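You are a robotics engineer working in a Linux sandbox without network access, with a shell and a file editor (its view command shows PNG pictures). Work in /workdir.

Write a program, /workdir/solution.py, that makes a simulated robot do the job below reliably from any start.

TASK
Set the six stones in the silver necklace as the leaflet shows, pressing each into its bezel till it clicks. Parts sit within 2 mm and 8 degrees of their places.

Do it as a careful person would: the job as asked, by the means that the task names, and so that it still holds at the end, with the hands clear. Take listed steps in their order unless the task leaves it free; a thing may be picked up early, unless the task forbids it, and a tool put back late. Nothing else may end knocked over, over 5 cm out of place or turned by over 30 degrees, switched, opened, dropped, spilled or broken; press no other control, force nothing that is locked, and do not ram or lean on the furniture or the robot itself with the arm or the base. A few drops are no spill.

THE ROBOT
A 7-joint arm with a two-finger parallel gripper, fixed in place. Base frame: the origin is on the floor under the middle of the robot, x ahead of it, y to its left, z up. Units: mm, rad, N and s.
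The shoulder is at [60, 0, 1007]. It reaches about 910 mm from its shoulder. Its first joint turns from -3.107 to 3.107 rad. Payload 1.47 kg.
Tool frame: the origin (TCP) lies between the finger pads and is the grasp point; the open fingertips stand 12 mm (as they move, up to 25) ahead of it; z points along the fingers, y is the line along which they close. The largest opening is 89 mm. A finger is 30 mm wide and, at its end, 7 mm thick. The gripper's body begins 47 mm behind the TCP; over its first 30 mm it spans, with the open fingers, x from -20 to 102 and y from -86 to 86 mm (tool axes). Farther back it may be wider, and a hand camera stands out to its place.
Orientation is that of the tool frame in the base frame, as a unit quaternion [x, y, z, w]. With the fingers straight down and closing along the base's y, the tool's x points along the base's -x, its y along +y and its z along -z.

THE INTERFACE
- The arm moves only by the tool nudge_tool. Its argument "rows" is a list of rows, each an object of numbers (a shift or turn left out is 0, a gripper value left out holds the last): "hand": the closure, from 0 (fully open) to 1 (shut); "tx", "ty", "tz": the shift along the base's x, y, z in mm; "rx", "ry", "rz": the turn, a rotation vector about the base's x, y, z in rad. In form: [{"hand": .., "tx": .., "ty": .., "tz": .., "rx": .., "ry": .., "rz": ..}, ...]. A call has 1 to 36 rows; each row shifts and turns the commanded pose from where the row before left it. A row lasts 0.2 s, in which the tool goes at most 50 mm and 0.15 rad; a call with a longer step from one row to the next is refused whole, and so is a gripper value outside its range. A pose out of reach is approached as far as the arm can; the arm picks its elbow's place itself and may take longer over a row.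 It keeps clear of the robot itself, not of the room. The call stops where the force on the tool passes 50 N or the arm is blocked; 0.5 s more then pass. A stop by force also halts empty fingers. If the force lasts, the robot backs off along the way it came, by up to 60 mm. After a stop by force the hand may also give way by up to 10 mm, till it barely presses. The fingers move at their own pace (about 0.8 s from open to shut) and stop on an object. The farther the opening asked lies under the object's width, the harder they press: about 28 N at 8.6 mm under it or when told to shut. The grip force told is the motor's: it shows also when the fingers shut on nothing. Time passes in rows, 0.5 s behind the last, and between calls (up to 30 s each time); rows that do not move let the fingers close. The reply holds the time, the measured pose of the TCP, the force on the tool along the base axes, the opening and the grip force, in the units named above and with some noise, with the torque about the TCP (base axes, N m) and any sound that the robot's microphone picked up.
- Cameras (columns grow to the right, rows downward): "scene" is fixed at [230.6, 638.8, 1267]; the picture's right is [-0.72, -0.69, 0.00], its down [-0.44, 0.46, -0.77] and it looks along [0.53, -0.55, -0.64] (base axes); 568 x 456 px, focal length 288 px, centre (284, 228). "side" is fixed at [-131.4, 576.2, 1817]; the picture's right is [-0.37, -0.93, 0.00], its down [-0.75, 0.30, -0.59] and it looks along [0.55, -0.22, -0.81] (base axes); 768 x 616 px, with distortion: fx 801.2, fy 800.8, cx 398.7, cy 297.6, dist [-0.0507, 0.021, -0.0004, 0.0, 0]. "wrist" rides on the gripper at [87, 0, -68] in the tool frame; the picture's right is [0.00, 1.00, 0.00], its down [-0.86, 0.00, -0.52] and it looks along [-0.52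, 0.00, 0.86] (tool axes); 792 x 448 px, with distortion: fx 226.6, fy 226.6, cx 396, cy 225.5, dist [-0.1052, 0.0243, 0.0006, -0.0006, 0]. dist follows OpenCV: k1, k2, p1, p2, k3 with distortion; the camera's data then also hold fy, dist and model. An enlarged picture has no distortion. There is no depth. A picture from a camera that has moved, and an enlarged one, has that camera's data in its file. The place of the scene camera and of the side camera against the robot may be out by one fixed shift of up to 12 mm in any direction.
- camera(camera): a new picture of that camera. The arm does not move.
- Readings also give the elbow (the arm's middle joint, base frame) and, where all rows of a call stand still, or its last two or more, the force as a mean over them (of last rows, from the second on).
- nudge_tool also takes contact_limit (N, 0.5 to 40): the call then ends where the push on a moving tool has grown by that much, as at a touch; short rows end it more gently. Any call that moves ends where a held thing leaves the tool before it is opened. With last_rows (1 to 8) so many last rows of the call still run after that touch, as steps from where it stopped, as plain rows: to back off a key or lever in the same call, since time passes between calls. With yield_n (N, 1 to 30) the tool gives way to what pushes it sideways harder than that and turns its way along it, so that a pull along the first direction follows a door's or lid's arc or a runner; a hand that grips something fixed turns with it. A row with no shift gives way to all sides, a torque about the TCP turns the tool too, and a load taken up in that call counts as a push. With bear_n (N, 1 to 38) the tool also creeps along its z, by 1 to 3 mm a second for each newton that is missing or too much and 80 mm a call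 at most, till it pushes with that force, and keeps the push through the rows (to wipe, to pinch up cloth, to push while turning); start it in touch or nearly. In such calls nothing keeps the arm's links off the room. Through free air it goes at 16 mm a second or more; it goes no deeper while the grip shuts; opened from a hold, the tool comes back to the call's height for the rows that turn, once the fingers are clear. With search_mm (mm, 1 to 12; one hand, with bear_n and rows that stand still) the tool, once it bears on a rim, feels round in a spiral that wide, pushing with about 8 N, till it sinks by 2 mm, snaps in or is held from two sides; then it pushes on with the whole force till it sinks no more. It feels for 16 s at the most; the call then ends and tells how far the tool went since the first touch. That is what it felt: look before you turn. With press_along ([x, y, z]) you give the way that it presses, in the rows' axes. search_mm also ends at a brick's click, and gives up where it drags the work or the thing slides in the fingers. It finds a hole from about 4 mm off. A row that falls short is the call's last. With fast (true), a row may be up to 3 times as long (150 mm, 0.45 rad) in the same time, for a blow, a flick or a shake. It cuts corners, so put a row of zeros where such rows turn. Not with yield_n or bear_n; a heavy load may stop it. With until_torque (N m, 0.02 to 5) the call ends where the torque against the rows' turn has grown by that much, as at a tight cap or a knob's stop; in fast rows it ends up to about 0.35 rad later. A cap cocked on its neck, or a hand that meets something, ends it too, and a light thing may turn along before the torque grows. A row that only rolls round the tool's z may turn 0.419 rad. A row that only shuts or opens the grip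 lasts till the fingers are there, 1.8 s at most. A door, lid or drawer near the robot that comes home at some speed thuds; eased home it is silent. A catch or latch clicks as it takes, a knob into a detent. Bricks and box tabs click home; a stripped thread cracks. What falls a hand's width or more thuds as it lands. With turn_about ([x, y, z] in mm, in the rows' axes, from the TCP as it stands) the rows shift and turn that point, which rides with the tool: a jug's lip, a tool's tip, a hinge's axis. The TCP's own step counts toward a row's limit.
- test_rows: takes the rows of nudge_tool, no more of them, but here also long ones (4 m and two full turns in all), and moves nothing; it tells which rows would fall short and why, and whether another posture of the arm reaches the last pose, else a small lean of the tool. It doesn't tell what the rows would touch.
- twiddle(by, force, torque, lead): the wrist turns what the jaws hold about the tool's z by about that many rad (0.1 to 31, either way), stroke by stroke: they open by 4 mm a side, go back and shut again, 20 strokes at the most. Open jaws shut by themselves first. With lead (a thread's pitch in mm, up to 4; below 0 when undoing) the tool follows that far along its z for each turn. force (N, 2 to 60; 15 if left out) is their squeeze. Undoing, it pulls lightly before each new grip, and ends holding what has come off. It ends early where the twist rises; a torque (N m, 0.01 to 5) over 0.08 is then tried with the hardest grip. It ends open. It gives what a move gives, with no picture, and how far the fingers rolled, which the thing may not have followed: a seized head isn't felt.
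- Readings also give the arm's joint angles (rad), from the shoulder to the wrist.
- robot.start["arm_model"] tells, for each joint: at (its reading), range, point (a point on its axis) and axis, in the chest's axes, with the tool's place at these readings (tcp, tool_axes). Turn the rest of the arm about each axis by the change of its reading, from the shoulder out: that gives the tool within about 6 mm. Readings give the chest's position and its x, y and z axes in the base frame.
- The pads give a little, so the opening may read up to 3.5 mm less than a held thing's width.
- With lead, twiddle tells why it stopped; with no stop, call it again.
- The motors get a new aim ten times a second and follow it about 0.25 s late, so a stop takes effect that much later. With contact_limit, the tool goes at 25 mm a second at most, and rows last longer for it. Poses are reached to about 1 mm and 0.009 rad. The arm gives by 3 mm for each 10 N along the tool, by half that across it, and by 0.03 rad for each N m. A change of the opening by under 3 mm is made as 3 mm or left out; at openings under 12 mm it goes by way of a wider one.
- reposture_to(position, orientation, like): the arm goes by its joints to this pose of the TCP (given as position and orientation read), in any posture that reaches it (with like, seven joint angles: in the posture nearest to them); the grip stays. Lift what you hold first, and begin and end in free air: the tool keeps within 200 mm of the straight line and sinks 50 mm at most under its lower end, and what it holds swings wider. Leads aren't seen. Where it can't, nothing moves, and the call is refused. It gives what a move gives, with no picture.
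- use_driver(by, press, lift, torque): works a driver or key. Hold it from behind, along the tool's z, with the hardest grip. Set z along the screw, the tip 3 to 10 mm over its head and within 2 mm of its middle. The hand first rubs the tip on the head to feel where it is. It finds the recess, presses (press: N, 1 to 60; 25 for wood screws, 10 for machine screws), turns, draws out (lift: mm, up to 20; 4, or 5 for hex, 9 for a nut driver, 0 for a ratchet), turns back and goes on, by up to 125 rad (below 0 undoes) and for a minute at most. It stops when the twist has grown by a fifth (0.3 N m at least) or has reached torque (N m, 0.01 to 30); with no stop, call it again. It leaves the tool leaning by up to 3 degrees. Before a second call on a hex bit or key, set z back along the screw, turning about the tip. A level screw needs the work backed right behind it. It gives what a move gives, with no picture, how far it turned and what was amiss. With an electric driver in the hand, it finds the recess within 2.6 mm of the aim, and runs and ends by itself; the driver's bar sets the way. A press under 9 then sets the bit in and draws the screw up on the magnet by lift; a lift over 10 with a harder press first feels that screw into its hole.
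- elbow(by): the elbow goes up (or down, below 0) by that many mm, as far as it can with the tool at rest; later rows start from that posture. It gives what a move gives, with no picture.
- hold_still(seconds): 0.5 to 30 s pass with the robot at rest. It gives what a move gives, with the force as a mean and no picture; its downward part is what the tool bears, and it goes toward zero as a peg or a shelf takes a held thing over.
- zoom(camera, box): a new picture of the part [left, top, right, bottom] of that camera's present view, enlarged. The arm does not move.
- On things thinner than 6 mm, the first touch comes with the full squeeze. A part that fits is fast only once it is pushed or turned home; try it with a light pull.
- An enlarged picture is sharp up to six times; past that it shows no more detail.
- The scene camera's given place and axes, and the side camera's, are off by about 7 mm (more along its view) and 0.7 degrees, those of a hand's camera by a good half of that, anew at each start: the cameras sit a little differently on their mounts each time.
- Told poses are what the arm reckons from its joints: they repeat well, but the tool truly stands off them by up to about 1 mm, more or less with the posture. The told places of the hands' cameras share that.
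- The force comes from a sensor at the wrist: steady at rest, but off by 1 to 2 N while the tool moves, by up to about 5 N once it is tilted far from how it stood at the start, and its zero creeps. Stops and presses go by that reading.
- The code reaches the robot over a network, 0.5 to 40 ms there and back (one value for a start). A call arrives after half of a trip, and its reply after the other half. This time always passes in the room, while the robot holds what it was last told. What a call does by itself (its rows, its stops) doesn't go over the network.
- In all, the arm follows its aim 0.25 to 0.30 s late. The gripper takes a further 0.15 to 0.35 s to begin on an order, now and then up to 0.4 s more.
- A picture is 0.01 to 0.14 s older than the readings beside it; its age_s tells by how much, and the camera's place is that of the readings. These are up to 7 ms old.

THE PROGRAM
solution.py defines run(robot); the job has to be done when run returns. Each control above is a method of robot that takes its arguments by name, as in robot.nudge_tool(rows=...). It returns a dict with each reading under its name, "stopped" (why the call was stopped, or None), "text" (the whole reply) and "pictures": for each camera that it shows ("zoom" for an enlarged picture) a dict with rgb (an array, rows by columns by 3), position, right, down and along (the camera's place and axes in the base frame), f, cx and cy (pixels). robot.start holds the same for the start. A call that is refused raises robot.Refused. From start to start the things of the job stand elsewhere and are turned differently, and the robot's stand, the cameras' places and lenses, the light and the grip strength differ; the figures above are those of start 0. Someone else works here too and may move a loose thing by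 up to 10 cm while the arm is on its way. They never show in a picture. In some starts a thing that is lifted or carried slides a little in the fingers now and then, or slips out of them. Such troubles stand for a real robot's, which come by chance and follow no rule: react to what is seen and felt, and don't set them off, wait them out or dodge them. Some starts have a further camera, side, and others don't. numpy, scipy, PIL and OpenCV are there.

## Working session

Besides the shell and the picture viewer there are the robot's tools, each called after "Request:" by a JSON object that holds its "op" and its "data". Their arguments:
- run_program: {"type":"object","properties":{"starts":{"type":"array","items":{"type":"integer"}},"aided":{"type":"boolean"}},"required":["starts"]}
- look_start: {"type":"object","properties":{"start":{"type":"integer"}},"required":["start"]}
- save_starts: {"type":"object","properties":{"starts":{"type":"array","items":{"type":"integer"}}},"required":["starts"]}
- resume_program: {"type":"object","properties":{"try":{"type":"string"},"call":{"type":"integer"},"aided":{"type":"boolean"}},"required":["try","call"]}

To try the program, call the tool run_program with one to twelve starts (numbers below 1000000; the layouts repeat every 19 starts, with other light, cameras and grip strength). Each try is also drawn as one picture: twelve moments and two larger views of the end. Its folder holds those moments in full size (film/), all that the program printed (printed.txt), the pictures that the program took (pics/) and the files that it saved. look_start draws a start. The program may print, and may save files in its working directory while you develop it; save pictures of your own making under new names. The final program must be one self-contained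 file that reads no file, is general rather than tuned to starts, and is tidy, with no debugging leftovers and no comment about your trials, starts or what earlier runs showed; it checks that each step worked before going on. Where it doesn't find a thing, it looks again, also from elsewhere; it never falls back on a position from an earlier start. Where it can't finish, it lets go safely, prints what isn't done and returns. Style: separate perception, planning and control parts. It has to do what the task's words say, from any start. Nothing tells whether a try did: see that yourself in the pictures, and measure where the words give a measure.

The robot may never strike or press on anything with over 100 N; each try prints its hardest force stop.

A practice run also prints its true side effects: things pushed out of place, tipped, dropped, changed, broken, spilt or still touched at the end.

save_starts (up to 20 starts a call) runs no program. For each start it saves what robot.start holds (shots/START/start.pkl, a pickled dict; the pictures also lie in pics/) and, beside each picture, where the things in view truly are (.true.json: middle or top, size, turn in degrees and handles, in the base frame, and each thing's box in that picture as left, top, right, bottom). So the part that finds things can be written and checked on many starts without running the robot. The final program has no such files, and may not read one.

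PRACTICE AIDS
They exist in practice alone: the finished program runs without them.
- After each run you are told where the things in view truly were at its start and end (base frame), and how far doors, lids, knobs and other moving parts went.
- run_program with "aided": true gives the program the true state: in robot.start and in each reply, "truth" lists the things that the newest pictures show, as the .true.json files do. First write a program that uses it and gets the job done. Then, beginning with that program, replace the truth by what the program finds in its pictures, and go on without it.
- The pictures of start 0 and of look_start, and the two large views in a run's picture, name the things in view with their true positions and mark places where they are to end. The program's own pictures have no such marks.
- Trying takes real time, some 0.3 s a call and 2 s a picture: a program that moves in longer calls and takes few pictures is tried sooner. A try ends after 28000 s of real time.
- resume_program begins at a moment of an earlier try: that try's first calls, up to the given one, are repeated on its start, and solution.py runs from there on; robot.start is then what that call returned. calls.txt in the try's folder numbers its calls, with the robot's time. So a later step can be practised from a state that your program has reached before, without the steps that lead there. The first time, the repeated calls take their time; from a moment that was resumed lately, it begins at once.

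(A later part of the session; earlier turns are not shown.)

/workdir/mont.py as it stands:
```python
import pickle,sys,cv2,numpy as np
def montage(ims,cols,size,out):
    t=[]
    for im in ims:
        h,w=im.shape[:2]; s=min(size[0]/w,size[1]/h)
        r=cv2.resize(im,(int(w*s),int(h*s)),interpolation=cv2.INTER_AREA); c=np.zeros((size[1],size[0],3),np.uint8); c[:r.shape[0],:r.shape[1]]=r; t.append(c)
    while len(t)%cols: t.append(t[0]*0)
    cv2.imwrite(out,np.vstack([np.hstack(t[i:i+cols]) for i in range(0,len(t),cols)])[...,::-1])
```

```bash
cd /workdir && cat xbase.py e9.py t_map.py t_stone.py; cat e8.py; python3 - <<'E'
import json
d=json.load(open('shots/3/pics/000_scene.true.json')) if __import__('os').path.exists('shots/3/pics/000_scene.true.json') else None
import glob
print(glob.glob('shots/3/**',recursive=True))
print(json.dumps(d)[:2500])
E
```

```text
import numpy as np, pickle, cv2, time
from scipy.spatial.transform import Rotation as Rot
def tool_R(az, pitch=0.0):
    """az: direction (deg) of the tool's x (camera side); pitch>0 lifts the camera side."""
    a=np.radians(az); p=np.radians(pitch)
    u=np.array([np.cos(a),np.sin(a),0]); k=np.array([0,0,1.])
    x=np.cos(p)*u+np.sin(p)*k; z=np.sin(p)*u-np.cos(p)*k
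    return np.column_stack([x,np.cross(z,x),z])
def hand(w): return float(np.clip(1-w/88.8,0,1))
class X:
    def __init__(s,robot):
        s.r=robot; s.st=robot.start; s.log=[]
        s.am=robot.start.get('arm_model')
    @property
    def p(s): return np.array(s.st['position'])
    @property
    def R(s): return Rot.from_quat(s.st['orientation']).as_matrix()
    def show(s,tag=''):
        t=s.st
        print(tag,'t',t['time_s'],'p',t['position'],'q',t['orientation'],'F',t['wrist_force'],'w',t['gripper_width'],t['grip_force'],'j',t['joint angles'],'stop',t['stopped'],[l for l in t['text'].split('\n') if l.split(':')[0] not in('time_s','position','orientation','wrist_force','torque','gripper_width','grip_force','joint angles','elbow','chest position','chest axes') and not l.startswith('joints allow')])
    def goto(s,p,R=None,step=40,rstep=0.14,h=None,**kw):
        d=np.array(p)-s.p; rv=np.zeros(3) if R is None else Rot.from_matrix(R@s.R.T).as_rotvec()
        n=int(max(np.ceil(np.linalg.norm(d)/step),np.ceil(np.linalg.norm(rv)/rstep),1))
        row=dict(tx=d[0]/n,ty=d[1]/n,tz=d[2]/n,rx=rv[0]/n,ry=rv[1]/n,rz=rv[2]/n)
        if h is not None: row['hand']=h
        while n>0:
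            s.st=s.r.nudge_tool(rows=[row]*min(n,36),**kw); n-=36
            if s.st['stopped']: break
        return s.st
    def grip(s,h):
        s.st=s.r.nudge_tool(rows=[dict(hand=h)]); return s.st
    def repost(s,p,R,like=None):
        kw={} if like is None else dict(like=list(like))
        s.st=s.r.reposture_to(position=list(map(float,p)),orientation=list(Rot.from_matrix(R).as_quat()),**kw)
    def project(s,P):
        C=s.p+s.R@np.array([87,0,-68.]); v=s.R.T@(np.array(P)-C)
        x=v[1]; y=-0.8555*v[0]-0.5179*v[2]; z=-0.5179*v[0]+0.8555*v[2]
        x/=z;y/=z;r2=x*x+y*y;k=1-0.1052*r2+0.0243*r2*r2
        return 396+226.6*x*k,225.5+226.6*y*k,z
    def zoom_at(s,P,half,tag):
        u,v,z=s.project(P); hh=max(half*226.6/z,30); hw=hh
        box=[int(max(u-hw,0)),int(max(v-hh,0)),int(min(u+hw,792)),int(min(v+hh,448))]
        if box[2]-box[0]<20 or box[3]-box[1]<20: return None
        r=s.r.zoom(camera='wrist',box=box)
        s.keep(r['pictures']['zoom'],tag,box=box,truth=r.get('truth')); return r
    def keep(s,pic,tag,**kw):
        s.log.append(dict(pic,tag=tag,tp=s.p,tq=s.st['orientation'],j=s.st['joint angles'],w=s.st['gripper_width'],**kw))
    def shot(s,tag,cam='wrist'):
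        r=s.r.camera(camera=cam); s.keep(r['pictures'][cam],tag,truth=r.get('truth')); return r
    def fixed_zoom(s,cam,P,half,tag):
        c=s.r.start['pictures'][cam] if cam in s.r.start.get('pictures',{}) else s.r.camera(camera=cam)['pictures'][cam]
        v=np.array(P)-c['position']; z=v@c['along']; x=v@c['right']/z; y=v@c['down']/z
        k=1+(c['dist'][0]*(x*x+y*y) if 'dist' in c else 0)
        u=c['cx']+c['f']*x*k; w=c['cy']+c['f']*y*k; hh=half*c['f']/z
        H,W=c['rgb'].shape[:2]
        r=s.r.zoom(camera=cam,box=[int(max(u-hh,0)),int(max(w-hh,0)),int(min(u+hh,W)),int(min(w+hh,H))])
        s.keep(r['pictures']['zoom'],tag); return r
    def save(s): pickle.dump(s.log,open('log.pkl','wb'))
STD=('time_s','position','orientation','wrist_force','torque','gripper_width','grip_force','joint angles','elbow','chest position','chest axes','stops so far','mean force')
def extra(t): return [l[:150] for l in t['text'].split('\n') if l.split(':')[0] not in STD and not l.startswith('joints allow')]
def U(a): return np.array([np.cos(np.radians(a)),np.sin(np.radians(a)),0])
def _azof(s):
    y=s.R[:,1]; cur=np.degrees(np.arctan2(y[1],y[0]))+90; return s.rad+(cur-s.rad+180)%360-180
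def _go(s,p,az,pitch=0,**kw):
    R=tool_R(az,pitch); cur=s.azof()
    if abs(az-cur)>120: s.goto((s.p+p)/2,tool_R((az+cur)/2))
    s.goto(p,R,**kw)
    if s.st['stopped']: print('   STOP',s.st['stopped'][:200])
    s.st=s.r.nudge_tool(rows=[{}])
X.azof=_azof; X.go=_go
def run(robot):
    x=X(robot); rad=x.rad=0
    def ex(r): return {k:v for k,v in r.items() if k not in STD+('pictures','truth','text')}, extra(r)
    for rows in ([dict(tx=50)],[dict(tx=50),dict(tx=500),dict(tx=-400)],[dict(rz=1.5)],[dict(rz=-1.5)],[dict(rz=-2.5),dict(tz=-100)],[dict(tz=-500)]):
        r=robot.test_rows(rows=rows); print(rows,{k:v for k,v in r.items() if k not in('pictures','truth','text')},repr(r['text']))
    print(x.st['joint angles'],x.st['elbow'])
    x.st=robot.elbow(by=300); print('elbow',x.st['position'],x.st['joint angles'],x.st['elbow'],ex(x.st))
    x.st=robot.elbow(by=300); print('elbow',x.st['position'],x.st['joint angles'],x.st['elbow'],ex(x.st))
    x.st=robot.nudge_tool(rows=[dict(rz=-0.14)]*12); print(x.st['orientation'],x.st['joint angles'],ex(x.st))
    x.st=robot.nudge_tool(rows=[dict(rz=0.14)]*30); print(x.st['orientation'],x.st['joint angles'],ex(x.st))
    x.st=robot.nudge_tool(rows=[{}]); print(x.st['orientation'],x.st['joint angles'],ex(x.st))
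    print(' '*2500)
import glob
exec(''.join(open(f).read() for f in sorted(glob.glob('src/[a-d]*.py'))))
import pickle,time,json
from mont import montage
np.set_printoptions(precision=1,suppress=True)
ims=[]
for s in (1,4,6,7,12,17):
    d=f'runs/008_start{s}'; L=pickle.load(open(d+'/log.pkl','rb')); bp,bR,m=pickle.load(open(d+'/cal.pkl','rb'))
    V=[View(l,m) for l in L if l['tag'] in('wide','first')]; tint=table_colour(V); t0=time.time()
    pad=find_pad(V,tint,bp[2]-22,bp); G=Ground(bp[2]-22,[Slab.of(pad,rectangle(PAD_HALF))]+block_slabs(Pose(bp,bR),[])); t1=time.time()
    mid=(pad.p+bp)/2; S=spot_stones(V,tint,G,mid); t2=time.time(); C=Clutter(V,tint,G,mid); t3=time.time(); W=G.plus(C.slabs()); t4=time.time()
    print(s,np.diff([t0,t1,t2,t3,t4]))
    T=[[l for l in L if l['tag']==f'stone{i}'][0]['stone'] for i in range(6)]
    H=W.height(C.grid.xy)-G.table_z; im=cv2.applyColorMap(np.clip(np.sqrt(H/400)*255,0,255).astype(np.uint8),cv2.COLORMAP_TURBO)[...,::-1].copy()
    for x in S:
        e=min((np.linalg.norm((x.place-t['centre'])[:2]),t['name']) for t in T if t['name'].startswith(x.cut.name))
        cv2.circle(im,tuple(((x.place[:2]-C.grid.corner)/2).astype(int)),8,(255,255,255),1)
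    TT=sum([l['truth'] for l in L if l.get('truth')],[]); 
    for n,r,h in (('polish',16,55),('rouge',11,64),('dusting',13.5,75)):
        c=[t['centre'] for t in TT if t['name'].startswith(n)][0]; a=np.linspace(0,6.28,24); d=W.distance(at_height(np.array(c[:2])+r*np.c_[np.cos(a),np.sin(a)],G.table_z+h)); print('  ',n,d.min().round(1),d.max().round(1),end='')
    print()
    ims.append(im[::-1][60:-60,60:-60])
montage(ims,3,(600,600),'v/m.png')
exec(open('src/a_models.py').read()+open('src/b_percept.py').read()+open('src/c_stones.py').read())
import pickle,time,sys
from mont import montage
np.set_printoptions(precision=2,suppress=True)
def overlay(s,st):
    im=np.clip(s.patch,0,255).astype(np.uint8).copy()
    for q in s.points: cv2.circle(im,tuple(((q+s.HALF)/s.CELL).round().astype(int)),1,(255,255,255),-1)
    if st is not None:
        v=(st.points-s.eye)@s.axes; uv=((v[:,:2]*s.range/v[:,2:]+s.HALF)/s.CELL*16).astype(np.int32)
        cv2.polylines(im,[cv2.convexHull(uv)],True,(255,0,255),1,cv2.LINE_AA,4)
    return im[35:-35,35:-35]
def groups():
    for s in (1,4,6,7,12,17):
        d=f'runs/008_start{s}'; L=pickle.load(open(d+'/log.pkl','rb')); bp,bR,m=pickle.load(open(d+'/cal.pkl','rb'))
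        tint=table_colour([View(l,m) for l in L if l['tag']=='wide'])
        pad=find_pad([View(l,m) for l in L if l['tag']=='wide'],tint,bp[2]-22,bp); G=Ground(bp[2]-22+0.7,[(pad.shifted(UP*.7),PAD_HALF),(Pose(bp,bR),BLOCK_HALF)])
        for i in range(6):
            A=[l for l in L if l['tag']==f'stone{i}']; T=A[0]['stone']; cut=[c for c in CUTS if T['name'].startswith(c.name)][0]
            yield s,T,cut,[View(l,m) for l in A],tint,G
if __name__=='__main__':
  ims=[];res=[]
  for s,T,cut,V,tint,G in groups():
    near=np.array(T['centre'])+np.random.RandomState(s).randn(3)*2; t0=time.time()
    st,lead=fit_stone(V,tint,cut,near,G); res.append((st.pose.p,st.pose.R))
    print(s,cut.name[:5],'true',T['tilt'],'fit',round(st.tilt/DEG),st.pose.p-T['centre'],'low',round(st.points[:,2].min()-G.table_z,1),'misfit',round(st.misfit,2),'lead',round(lead,1),round(time.time()-t0,1))
    if len(sys.argv)>1 and s in eval(sys.argv[1]):
        S=[overlay(x,st) for x in silhouettes_of(V,tint,cut,near)]; ims+=S+[S[0]*0]*(4-len(S))
  pickle.dump(res,open('fits.pkl','wb'))
  if ims: montage(ims,8,(200,200),'v/m.png')
def run(robot):
    np.set_printoptions(precision=2,suppress=True)
    x=X(robot); rad=x.rad=46
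    x.repost(U(46)*540+[0,0,930],tool_R(46),like=[0.85,0.3,0,1.2,0,1,0]); print(x.st['joint angles'],x.st['elbow'])
    S=np.array([315,305,730.]); x.go(S+[0,0,120],0,h=hand(20))
    for az,pitch in ((0,0),(0,10),(0,25),(0,45),(0,58),(0,63),(0,67),(0,70),(0,0),(0,-10),(0,-25),(0,-35),(0,-42),(0,-46)):
        R=tool_R(az,pitch); low=25*np.cos(np.radians(pitch))+16*abs(np.sin(np.radians(pitch)))
        x.go(S+[0,0,low+30],az,pitch); x.go(S+[0,0,low+6],az,pitch,step=5,contact_limit=3)
        x.goto(x.p-[0,0,12],step=1,contact_limit=2); x.st=robot.nudge_tool(rows=[{}]*5,bear_n=2,press_along=[0,0,-1])
        print(az,pitch,'h',round(x.p[2]-730,1),'model',round(low,1),'F',x.st['wrist_force'],'T',x.st['torque'],'j',x.st['joint angles'],'el',x.st['elbow'])
        x.goto(x.p+[0,0,30])
        if pitch in(63,-42): x.fixed_zoom('scene',S+[0,0,80],260,'s'); x.fixed_zoom('side',S+[0,0,80],260,'s')
    x.go(S+[0,0,120],0)
    for w in (0,20,35,50):
        x.grip(hand(w)); x.go(S+[0,0,30],0); x.goto(x.p-[0,0,12],step=1,contact_limit=2); x.st=robot.nudge_tool(rows=[{}]*5,bear_n=2); print('w',w,x.p[2]-730); x.goto(x.p+[0,0,20])
    x.save(); print(' '*2500)
['shots/3/', 'shots/3/start.pkl', 'shots/3/pics', 'shots/3/pics/000_wrist.true.json', 'shots/3/pics/000_scene.png', 'shots/3/pics/000_side.true.json', 'shots/3/pics/000_wrist.json', 'shots/3/pics/000_scene.json', 'shots/3/pics/000_scene.true.json', 'shots/3/pics/000_wrist.png', 'shots/3/pics/000_side.json', 'shots/3/pics/000_side.png']
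{"time_s": 0.0, "things": [{"name": "setting block", "centre": [43.0, 514.0, 744.0], "size": [190.0, 160.0, 28.0], "yaw": -82.0, "tilt": 0, "foot_top_z": [730.0, 758.0], "box": [337, 273, 427, 394]}, {"name": "blue oval stone", "centre": [197.0, 626.0, 736.0], "size": [32.0, 23.0, 13.0], "yaw": -168.0, "tilt": 180, "foot_top_z": [730.0, 743.0], "box": [289, 334, 304, 347]}, {"name": "red teardrop stone", "centre": [187.0, 487.0, 746.0], "size": [20.0, 27.0, 13.0], "yaw": 150.0, "tilt": 0, "foot_top_z": [740.0, 753.0], "box": [321, 279, 332, 289]}, {"name": "green square stone", "centre": [281.0, 405.0, 736.0], "size": [22.0, 22.0, 13.0], "yaw": -41.0, "tilt": 180, "foot_top_z": [730.0, 743.0], "box": [302, 235, 310, 243]}, {"name": "yellow round stone", "centre": [196.0, 549.0, 746.0], "size": [16.0, 16.0, 13.0], "yaw": -63.0, "tilt": 0, "foot_top_z": [740.0, 753.0], "box": [309, 302, 316, 310]}, {"name": "green square stone", "centre": [257.0, 399.0, 736.0], "size": [22.0, 22.0, 13.0], "yaw": -21.0, "tilt": 180, "foot_top_z": [730.0, 743.0], "box": [311, 237, 319, 245]}, {"name": "yellow round stone", "centre": [271.0, 480.0, 746.0], "size": [16.0, 16.0, 13.0], "yaw": 5.0, "tilt": 0, "foot_top_z": [740.0, 753.0], "box": [293, 261, 300, 268]}, {"name": "polish bottle", "centre": [341.0, 420.0, 769.0], "size": [32.0, 32.0, 78.0], "yaw": 0.0, "tilt": 0, "foot_top_z": [730.0, 808.0], "box": [276, 217, 289, 240]}, {"name": "rouge stick", "centre": [341.0, 490.0, 762.0], "size": [22.0, 22.0, 64.0], "yaw": 0.0, "tilt": 0, "foot_top_z": [730.0, 794.0], "box": [263, 243, 274, 261]}, {"name": "dusting brush", "centre": [341.0, 560.0, 773.0], "size": [27.0, 27.0, 86.0], "yaw": 0.0, "tilt": 0, "foot_top_z": [730.0, 816.0], "box": [244, 266, 260, 286]}, {"name": "stone pad", "centre":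 [234.0, 513.0, 735.0], "size": [115.0, 170.0, 10.0], "yaw": 1.0, "tilt": 0, "foot_top_z": [730.0, 740.0], "box": [266, 245, 339, 331]}, {"name": "care kit tray", "centre": [478.0, 489.0, 744.0], "size": [176.0, 390.0, 28.0], "yaw": 0.0, "tilt": 0, "foot_top_z": [730.0, 758.0], "box": [142, 166, 288, 319]}]}
```

```bash
cd /workdir && cat tab.py; python3 tab.py | head -40; ls runs
```

```text
import json,glob,pickle
for s in range(19):
    d=pickle.load(open(f'shots/{s}/start.pkl','rb'))
    print('== start',s,d['position'],d['orientation'],list(d['pictures']), 'chestz',d['chest position'][2])
    seen={}
    for f in sorted(glob.glob(f'shots/{s}/pics/*.true.json')):
        for t in json.load(open(f))['things']:
            seen[(t['name'],tuple(t.get('centre',t.get('top',[]))))]=t
    for k,t in sorted(seen.items()):
        print('   ',t['name'].ljust(20),[int(v) for v in k[1]],[int(v) for v in t.get('size',[])],'yaw',t.get('yaw'),'tilt',t.get('tilt'),{a:b for a,b in t.items() if a not in('name','centre','size','yaw','tilt','foot_top_z','box')} or '')
== start 0 [460.6, 45.2, 1037.9] [0.0, 1.0, 0.0, 0.0] ['scene', 'wrist', 'side'] chestz 1007.0
    blue oval stone      [761, 320, 736] [32, 23, 13] yaw 120.0 tilt 180 
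    green square stone   [618, 192, 746] [22, 22, 13] yaw -157.0 tilt 0 
    green square stone   [668, 353, 746] [22, 22, 13] yaw -93.0 tilt 0 
    polish bottle        [680, 127, 769] [32, 32, 78] yaw -45.0 tilt 0 
    red teardrop stone   [656, 217, 746] [20, 27, 13] yaw 137.0 tilt 0 
    rouge stick          [729, 176, 762] [22, 22, 64] yaw -45.0 tilt 0 
    setting block        [507, 462, 744] [190, 160, 28] yaw 68.0 tilt 0 
    stone pad            [653, 268, 735] [115, 170, 10] yaw -47.0 tilt 0 
    yellow round stone   [532, 217, 738] [16, 16, 13] yaw -49.0 tilt 90 
    yellow round stone   [598, 231, 746] [16, 16, 13] yaw 100.0 tilt 0 
== start 1 [371.6, 168.7, 1082.2] [0.0, 1.0, 0.0, 0.001] ['scene', 'wrist', 'side'] chestz 1006.9
    blue oval stone      [745, 196, 743] [32, 23, 13] yaw 95.0 tilt 30 
    green square stone   [566, 159, 736] [22, 22, 13] yaw 1.0 tilt 0 
    green square stone   [661, 318, 736] [22, 22, 13] yaw 137.0 tilt 0 
    red teardrop stone   [751, 282, 736] [20, 27, 13] yaw -146.0 tilt 180 
    setting block        [505, 352, 744] [190, 160, 28] yaw -44.0 tilt 0 
    yellow duster        [253, 411, 742] [] yaw None tilt None {'corners': [[275.0, 287.0, 731.0], [320.0, 448.0, 737.0], [292.0, 515.0, 739.0], [136.0, 390.0, 731.0]], 'top_z': 782.0, 'own_corners': [[292.0, 515.0, 739.0], [320.0, 448.0, 737.0], [243.0, 303.0, 731.0], [136.0, 390.0, 731.0]], 'lies_open': 0.4}
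    yellow round stone   [620, 276, 736] [16, 16, 13] yaw 73.0 tilt 0 
    yellow round stone   [681, 124, 736] [16, 16, 13] yaw -39.0 tilt 180 
== start 2 [195.1, 311.7, 1049.4] [0.0, 1.0, 0.0, 0.0] ['scene', 'wrist', 'side'] chestz 1007.0
    blue oval stone      [649, 275, 741] [32, 23, 13] yaw 73.0 tilt 30 
    green square stone   [447, 296, 739] [22, 22, 13] yaw -149.0 tilt 90 
    green square stone   [524, 356, 736] [22, 22, 13] yaw -74.0 tilt 180 
    pink flannel         [305, 626, 749] [] yaw None tilt None {'corners': [[199.0, 629.0, 746.0], [324.0, 555.0, 744.0], [387.0, 608.0, 731.0], [235.0, 674.0, 738.0]], 'top_z': 799.0, 'own_corners': [[314.0, 608.0, 731.0], [391.0, 585.0, 731.0], [378.0, 632.0, 749.0], [208.0, 614.0, 731.0]], 'lies_open': 0.23}
    red teardrop stone   [567, 181, 740] [20, 27, 13] yaw 170.0 tilt 33 
    setting block        [386, 402, 744] [190, 160, 28] yaw -159.0 tilt 0 
    yellow duster        [147, 447, 742] [] yaw None tilt None {'corners': [[169.0, 323.0, 731.0], [214.0, 484.0, 737.0], [186.0, 551.0, 739.0], [30.0, 425.0, 731.0]], 'top_z': 782.0, 'own_corners': [[186.0, 551.0, 739.0], [214.0, 484.0, 737.0], [137.0, 338.0, 731.0], [30.0, 425.0, 731.0]], 'lies_open': 0.4}
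    yellow round stone   [535, 270, 746] [16, 16, 13] yaw -71.0 tilt 0 
    yellow round stone   [548, 145, 736] [16, 16, 13] yaw -52.0 tilt 0 
== start 3 [262.7, 440.3, 986.5] [0.001, 1.0, 0.0, 0.0] ['scene', 'wrist', 'side'] chestz 1007.0
    blue oval stone      [197, 626, 736] [32, 23, 13] yaw -168.0 tilt 180 
    care kit tray        [478, 489, 744] [176, 390, 28] yaw 0.0 tilt 0 
    dusting brush        [341, 560, 773] [27, 27, 86] yaw 0.0 tilt 0 
    green square stone   [257, 399, 736] [22, 22, 13] yaw -21.0 tilt 180 
    green square stone   [281, 405, 736] [22, 22, 13] yaw -41.0 tilt 180 
    polish bottle        [341, 420, 769] [32, 32, 78] yaw 0.0 tilt 0 
    red teardrop stone   [187, 487, 746] [20, 27, 13] yaw 150.0 tilt 0 
    rouge stick          [341, 490, 762] [22, 22, 64] yaw 0.0 tilt 0 
    setting block        [43, 514, 744] [190, 160, 28] yaw -82.0 tilt 0 
002_start1
003_start0
004_start15
005_start15
006_start15
007_start14
008_start1
008_start12
008_start17
008_start4
008_start6
008_start7
009_start15
010_start15
011_start15
012_start15
013_start7Traceback (most recent call last):
  File "/workdir/tab.py", line 10, in <module>
    print('   ',t['name'].ljust(20),[int(v) for v in k[1]],[int(v) for v in t.get('size',[])],'yaw',t.get('yaw'),'tilt',t.get('tilt'),{a:b for a,b in t.items() if a not in('name','centre','size','yaw','tilt','foot_top_z','box')} or '')
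    ~~~~~^^^^^^^^^^^^^^^^^^^^^^^^^^^^^^^^^^^^^^^^^^^^^^^^^^^^^^^^^^^^^^^^^^^^^^^^^^^^^^^^^^^^^^^^^^^^^^^^^^^^^^^^^^^^^^^^^^^^^^^^^^^^^^^^^^^^^^^^^^^^^^^^^^^^^^^^^^^^^^^^^^^^^^^^^^^^^^^^^^^^^^^^^^^^^^^^^^^^^^^^^^^^^^^^^^^^^^^^^^^^^^^^^^
BrokenPipeError: [Errno 32] Broken pipe
```

```bash
cd /workdir && python3 - <<'E'
import json,glob,pickle,collections
for s in range(19):
    d=pickle.load(open(f'shots/{s}/start.pkl','rb'))
    seen={}
    for f in sorted(glob.glob(f'shots/{s}/pics/*.true.json')):
        for t in json.load(open(f))['things']:
            seen[(t['name'],tuple(t.get('centre',t.get('top',[]))))]=t
    b=[t for t in seen.values() if t['name']=='setting block']
    st=' '.join(f"{t['name'][0]}{t['tilt']}" for k,t in sorted(seen.items()) if t['name'].endswith('stone'))
    oth=[(t['name'][:8],[int(v) for v in k[1][:2]]) for k,t in sorted(seen.items()) if not t['name'].endswith('stone') and t['name'] not in('setting block','polish bottle','rouge stick','dusting brush','stone pad','care kit tray') and 'leaflet' not in t['name']]
    print(s,[int(v) for v in d['position']],'side' in d['pictures'],b and ([int(v) for v in b[0]['centre'][:2]],b[0]['yaw']),st,oth)
E
cat mont.py
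```

```text
0 [460, 45, 1037] True ([507, 462], 68.0) b180 g0 g0 r0 y90 y0 []
1 [371, 168, 1082] True ([505, 352], -44.0) b30 g0 g0 r180 y0 y180 [('yellow d', [253, 411])]
2 [195, 311, 1049] True ([386, 402], -159.0) b30 g90 g180 r33 y0 y0 [('pink fla', [305, 626]), ('yellow d', [147, 447])]
3 [262, 440, 986] True ([43, 514], -82.0) b180 g180 g180 r0 y0 y0 []
4 [363, 144, 1080] True ([479, 16], -108.0) b33 g0 g0 r39 y0 y0 [('pink fla', [609, 227]), ('yellow d', [370, 212])]
5 [24, 502, 1066] True ([58, 549], -75.0) b0 g0 g0 r0 y90 y0 [('pink fla', [-177, 609]), ('yellow d', [-162, 370])]
6 [412, -209, 1056] True ([554, 47], 25.0) b0 g90 g180 r0 y0 y0 []
7 [442, -11, 1048] True ([489, 105], -100.0) b0 g180 g0 r29 y122 y0 []
8 [388, -251, 1067] True ([388, -108], -78.0) b31 g180 g46 r0 y0 y0 []
9 [407, 189, 1067] True ([373, 513], -43.0) b0 g0 g0 r0 y0 y90 []
10 [445, 175, 1056] True ([442, 422], -138.0) b0 g0 g180 r0 y0 y122 []
11 [404, 224, 1074] True ([492, 87], 33.0) b0 g34 g0 r32 y0 y90 [('pink fla', [608, 327]), ('yellow d', [370, 312])]
12 [307, 413, 1064] True ([359, 457], -63.0) b42 g0 g180 r180 y0 y0 [('pink fla', [270, 662]), ('yellow d', [111, 482])]
13 [435, -13, 1016] True ([537, 403], -75.0) b0 g0 g180 r0 y0 y0 []
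14 [310, 360, 984] True ([438, 464], -16.0) b27 g0 g0 r0 y0 y90 [('pink fla', [376, 697]), ('yellow d', [218, 517])]
15 [178, 322, 1020] True ([357, 487], 152.0) b0 g0 g0 r0 y0 y0 [('yellow d', [76, 517])]
16 [452, 216, 1022] True ([466, -54], -94.0) b32 g0 g40 r0 y0 y0 [('folded t', [469, 448]), ('folded t', [472, 452]), ('pink fla', [609, 177]), ('yellow d', [370, 162])]
17 [208, 339, 1010] True ([357, 376], -27.0) b26 g0 g0 r28 y0 y157 [('pink fla', [305, 626]), ('yellow d', [147, 447])]
18 [196, 433, 1001] True ([380, 539], 26.0) b0 g0 g180 r180 y0 y0 [('pink fla', [270, 732]), ('yellow d', [111, 553])]
import pickle,sys,cv2,numpy as np
def montage(ims,cols,size,out):
    t=[]
    for im in ims:
        h,w=im.shape[:2]; s=min(size[0]/w,size[1]/h)
        r=cv2.resize(im,(int(w*s),int(h*s)),interpolation=cv2.INTER_AREA); c=np.zeros((size[1],size[0],3),np.uint8); c[:r.shape[0],:r.shape[1]]=r; t.append(c)
    while len(t)%cols: t.append(t[0]*0)
    cv2.imwrite(out,np.vstack([np.hstack(t[i:i+cols]) for i in range(0,len(t),cols)])[...,::-1])
```

```bash
cd /workdir && python3 - <<'E'
import cv2,glob,numpy as np
from mont import montage
ims=[cv2.imread(f'shots/{s}/pics/000_scene.png')[...,::-1] for s in (1,2,3,6,12,18)]
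montage(ims,3,(568,456),'v/m.png')
E
```

```text
(no output)
```

View /workdir/v/m.png

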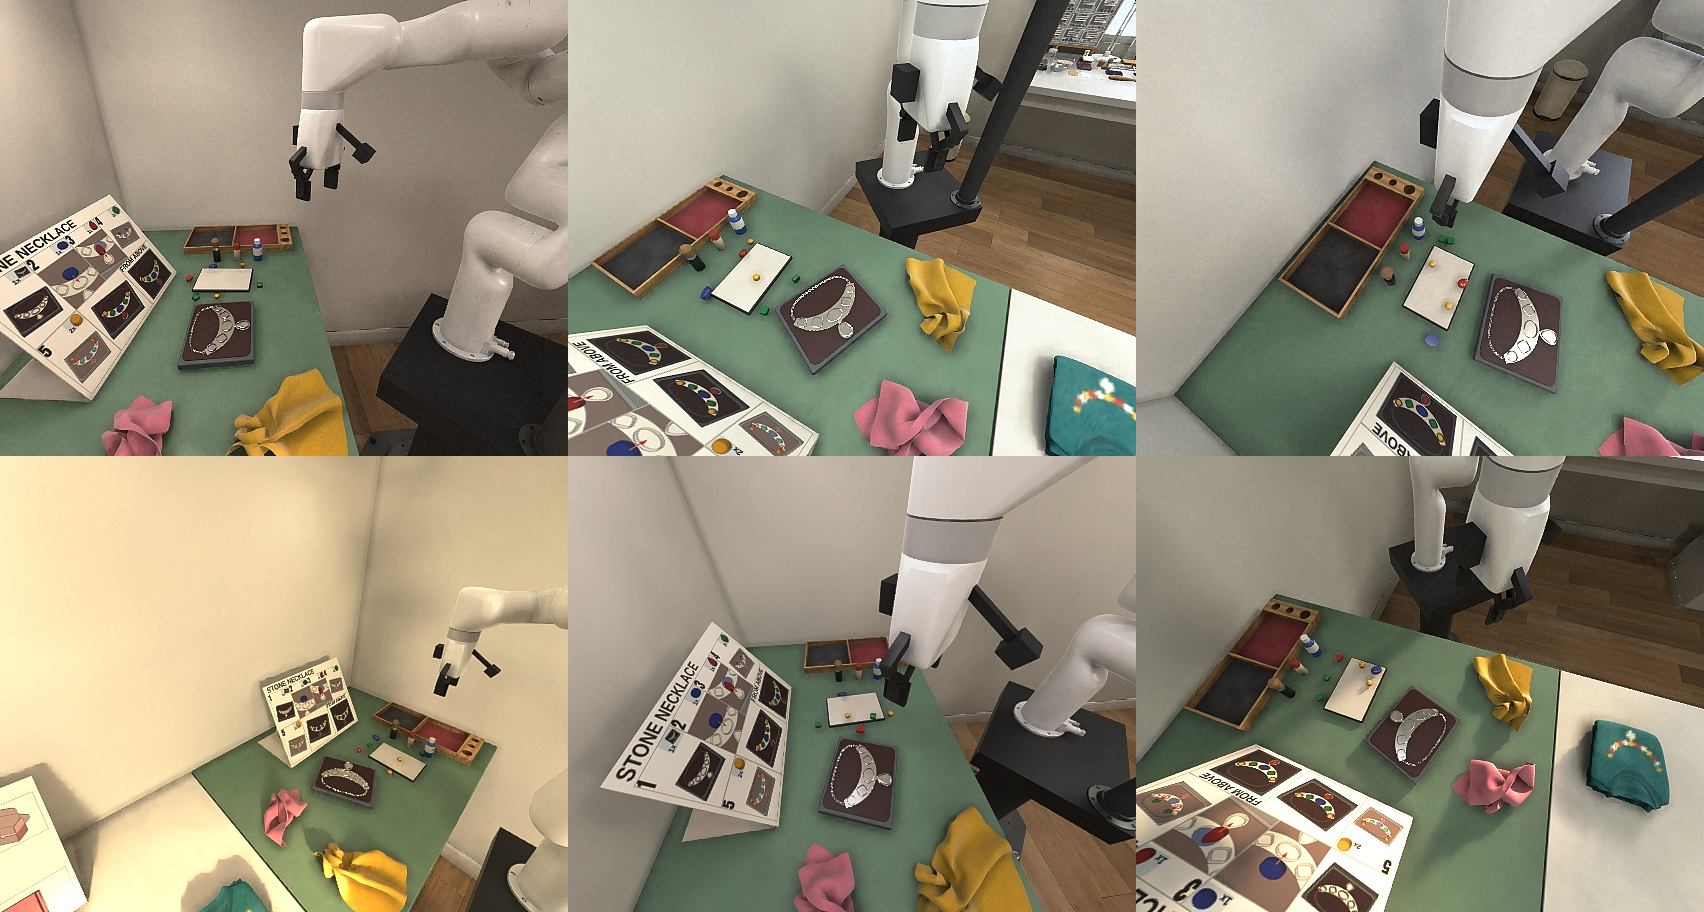

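```bash
cd /workdir && ls runs/008_start1 runs/008_start1/pics | head -30; head -12 runs/008_start1/calls.txt | cut -c1-200; cat runs/008_start1/pics/$(ls runs/008_start1/pics | grep zoom.json | head -1); echo; python3 - <<'E'
import pickle
d=pickle.load(open('shots/3/start.pkl','rb'))
print(d.keys()); 
am=d['arm_model']; print(type(am)); print(am)
E
ls -la --time-style=full-iso runs/008_start*/printed.txt; ls -la --time-style=full-iso runs/008_start1/pics | sed -n '4p;$p';  ls -la --time-style=full-iso runs/008_start17/pics | sed -n '4p;$p'
```

```text
runs/008_start1:
cal.pkl
calls.txt
film
film.png
log.pkl
pics
printed.txt
solution.py

runs/008_start1/pics:
000_scene.json
000_scene.png
000_side.json
000_side.png
000_wrist.json
000_wrist.png
002_wrist.json
002_wrist.png
006_zoom.json
006_zoom.png
010_zoom.json
010_zoom.png
013_zoom.json
013_zoom.png
017_zoom.json
017_zoom.png
020_zoom.json
020_zoom.png
024_wrist.json
1 3.2 s reposture_to
2 3.2 s camera
3 5.2 s nudge_tool
4 6.0 s nudge_tool
5 6.0 s zoom
6 9.6 s nudge_tool
7 10.4 s nudge_tool
8 10.4 s zoom
9 12.6 s nudge_tool
10 13.4 s nudge_tool
11 13.4 s zoom
12 17.2 s nudge_tool
{"position": [522.0, 361.3, 944.6], "right": [0.4395, -0.8983, -0.0029], "down": [-0.7705, -0.3786, 0.5128], "along": [-0.4617, -0.2232, -0.8585], "f": 336.4, "cx": 395.1, "cy": 377.7, "age_s": 0.028}
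dict_keys(['stopped', 'text', 'time_s', 'position', 'orientation', 'wrist_force', 'torque', 'gripper_width', 'grip_force', 'joint angles', 'elbow', 'chest position', 'chest axes', 'pictures', 'arm_model'])
<class 'dict'>
{'at': [1.1411, 0.03805, -0.00105, 1.93924, 0.00052, 1.16483, -2.00119], 'range': [[-3.05433, 3.05433], [-2.02458, 2.05949], [-3.05433, 3.05433], [-0.05236, 3.15905], [-3.05433, 3.05433], [-1.65806, 3.10669], [-3.05433, 3.05433]], 'point': [[60.0, 0.0, 0.0], [60.0, 0.0, 0.0], [64.6, 10.1, 292.8], [86.5, 57.8, 290.8], [230.7, 371.5, 226.5], [230.7, 371.5, 226.5], [262.4, 440.5, 129.5]], 'axis': [[0.0, 0.0, 1.0], [-0.9091, 0.4166, 0.0], [0.0158, 0.0345, 0.9993], [-0.9087, 0.4176, 0.0], [0.3835, 0.8346, -0.3954], [-0.9086, 0.4177, 0.0005], [-0.0007, -0.0004, -1.0]], 'slides': [False, False, False, False, False, False, False], 'tcp': [262.3, 440.4, -20.3], 'tool_axes': [[-1.0, 0.0005, 0.0007], [0.0005, 1.0, -0.0004], [-0.0007, -0.0004, -1.0]]}
-rw-r--r-- 1 agent agent 2501 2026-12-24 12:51:01.548716725 +0000 runs/008_start1/printed.txt
-rw-r--r-- 1 agent agent 2501 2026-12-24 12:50:58.212716875 +0000 runs/008_start12/printed.txt
-rw-r--r-- 1 agent agent 2501 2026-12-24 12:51:22.348715791 +0000 runs/008_start17/printed.txt
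-rw-r--r-- 1 agent agent 2501 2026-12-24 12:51:14.724716134 +0000 runs/008_start4/printed.txt
-rw-r--r-- 1 agent agent 2501 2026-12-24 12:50:57.916716888 +0000 runs/008_start6/printed.txt
-rw-r--r-- 1 agent agent 2501 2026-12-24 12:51:00.640716766 +0000 runs/008_start7/printed.txt
-rw-r--r-- 1 agent agent    196 1970-01-01 00:00:00.000000000 +0000 000_scene.json
-rw-r--r-- 1 agent agent 447341 1970-01-01 00:00:00.000000000 +0000 125_zoom.png
-rw-r--r-- 1 agent agent    195 1970-01-01 00:00:00.000000000 +0000 000_scene.json
-rw-r--r-- 1 agent agent 533795 1970-01-01 00:00:00.000000000 +0000 125_zoom.png
```

```bash
cd /workdir && grep -l "'wide'" e*.py; cat e4.py | head -50
```

```text
e4.py
def U(a): return np.array([np.cos(np.radians(a)),np.sin(np.radians(a)),0])
def run(robot):
    x=X(robot)
    def look(C,az,pitch=0):
        R=tool_R(az,pitch); p=C-R@[87,0,-68]
        cur=np.degrees(np.arctan2(x.R[1,0],x.R[0,0])); cur=rad+(cur-rad+180)%360-180
        if abs(az-cur)>150: x.goto((x.p+p)/2,tool_R((az+cur)/2))
        x.goto(p,R); x.st=robot.nudge_tool(rows=[{}])
    T=robot.start['truth']; B=np.array([t['centre'] for t in T if t['name']=='setting block'][0]); S=[t for t in T if t['name'].endswith('stone')]
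    M=np.mean([t['centre'] for t in S],0); c=(B+M)/2; rad=np.degrees(np.arctan2(c[1],c[0]))
    x.repost(U(rad)*380+[0,0,1020],tool_R(rad),like=[np.radians(rad),0,0,1.5,0,1.5,0]); x.shot('first')
    for az,pitch in ((0,0),(-120,0),(-60,-15),(60,15),(120,0)):
        look(B+U(rad+az)*(20 if az==0 else 50)+[0,0,200],rad+az,pitch); x.zoom_at(B+[0,0,8],115,'block')
    for d,az in (((0,0),140),((-120,100),140),((-120,-100),140),((0,-150),140),((0,150),140),((60,0),60)):
        look(M+U(rad)*d[0]+U(rad+90)*d[1]+[0,0,230],rad+az); x.shot('wide')
    for i,t in enumerate(S):
        P=np.array(t['centre'])
        for va,r in ((0,0),(80,170),(170,170),(235,170)):
            look(P*[1,1,0]+U(rad+va)*r+[0,0,925],rad+140); x.zoom_at(P,28,f'stone{i}')
            x.log[-1]['stone']=t
    x.save(); print(' '*2500)
```

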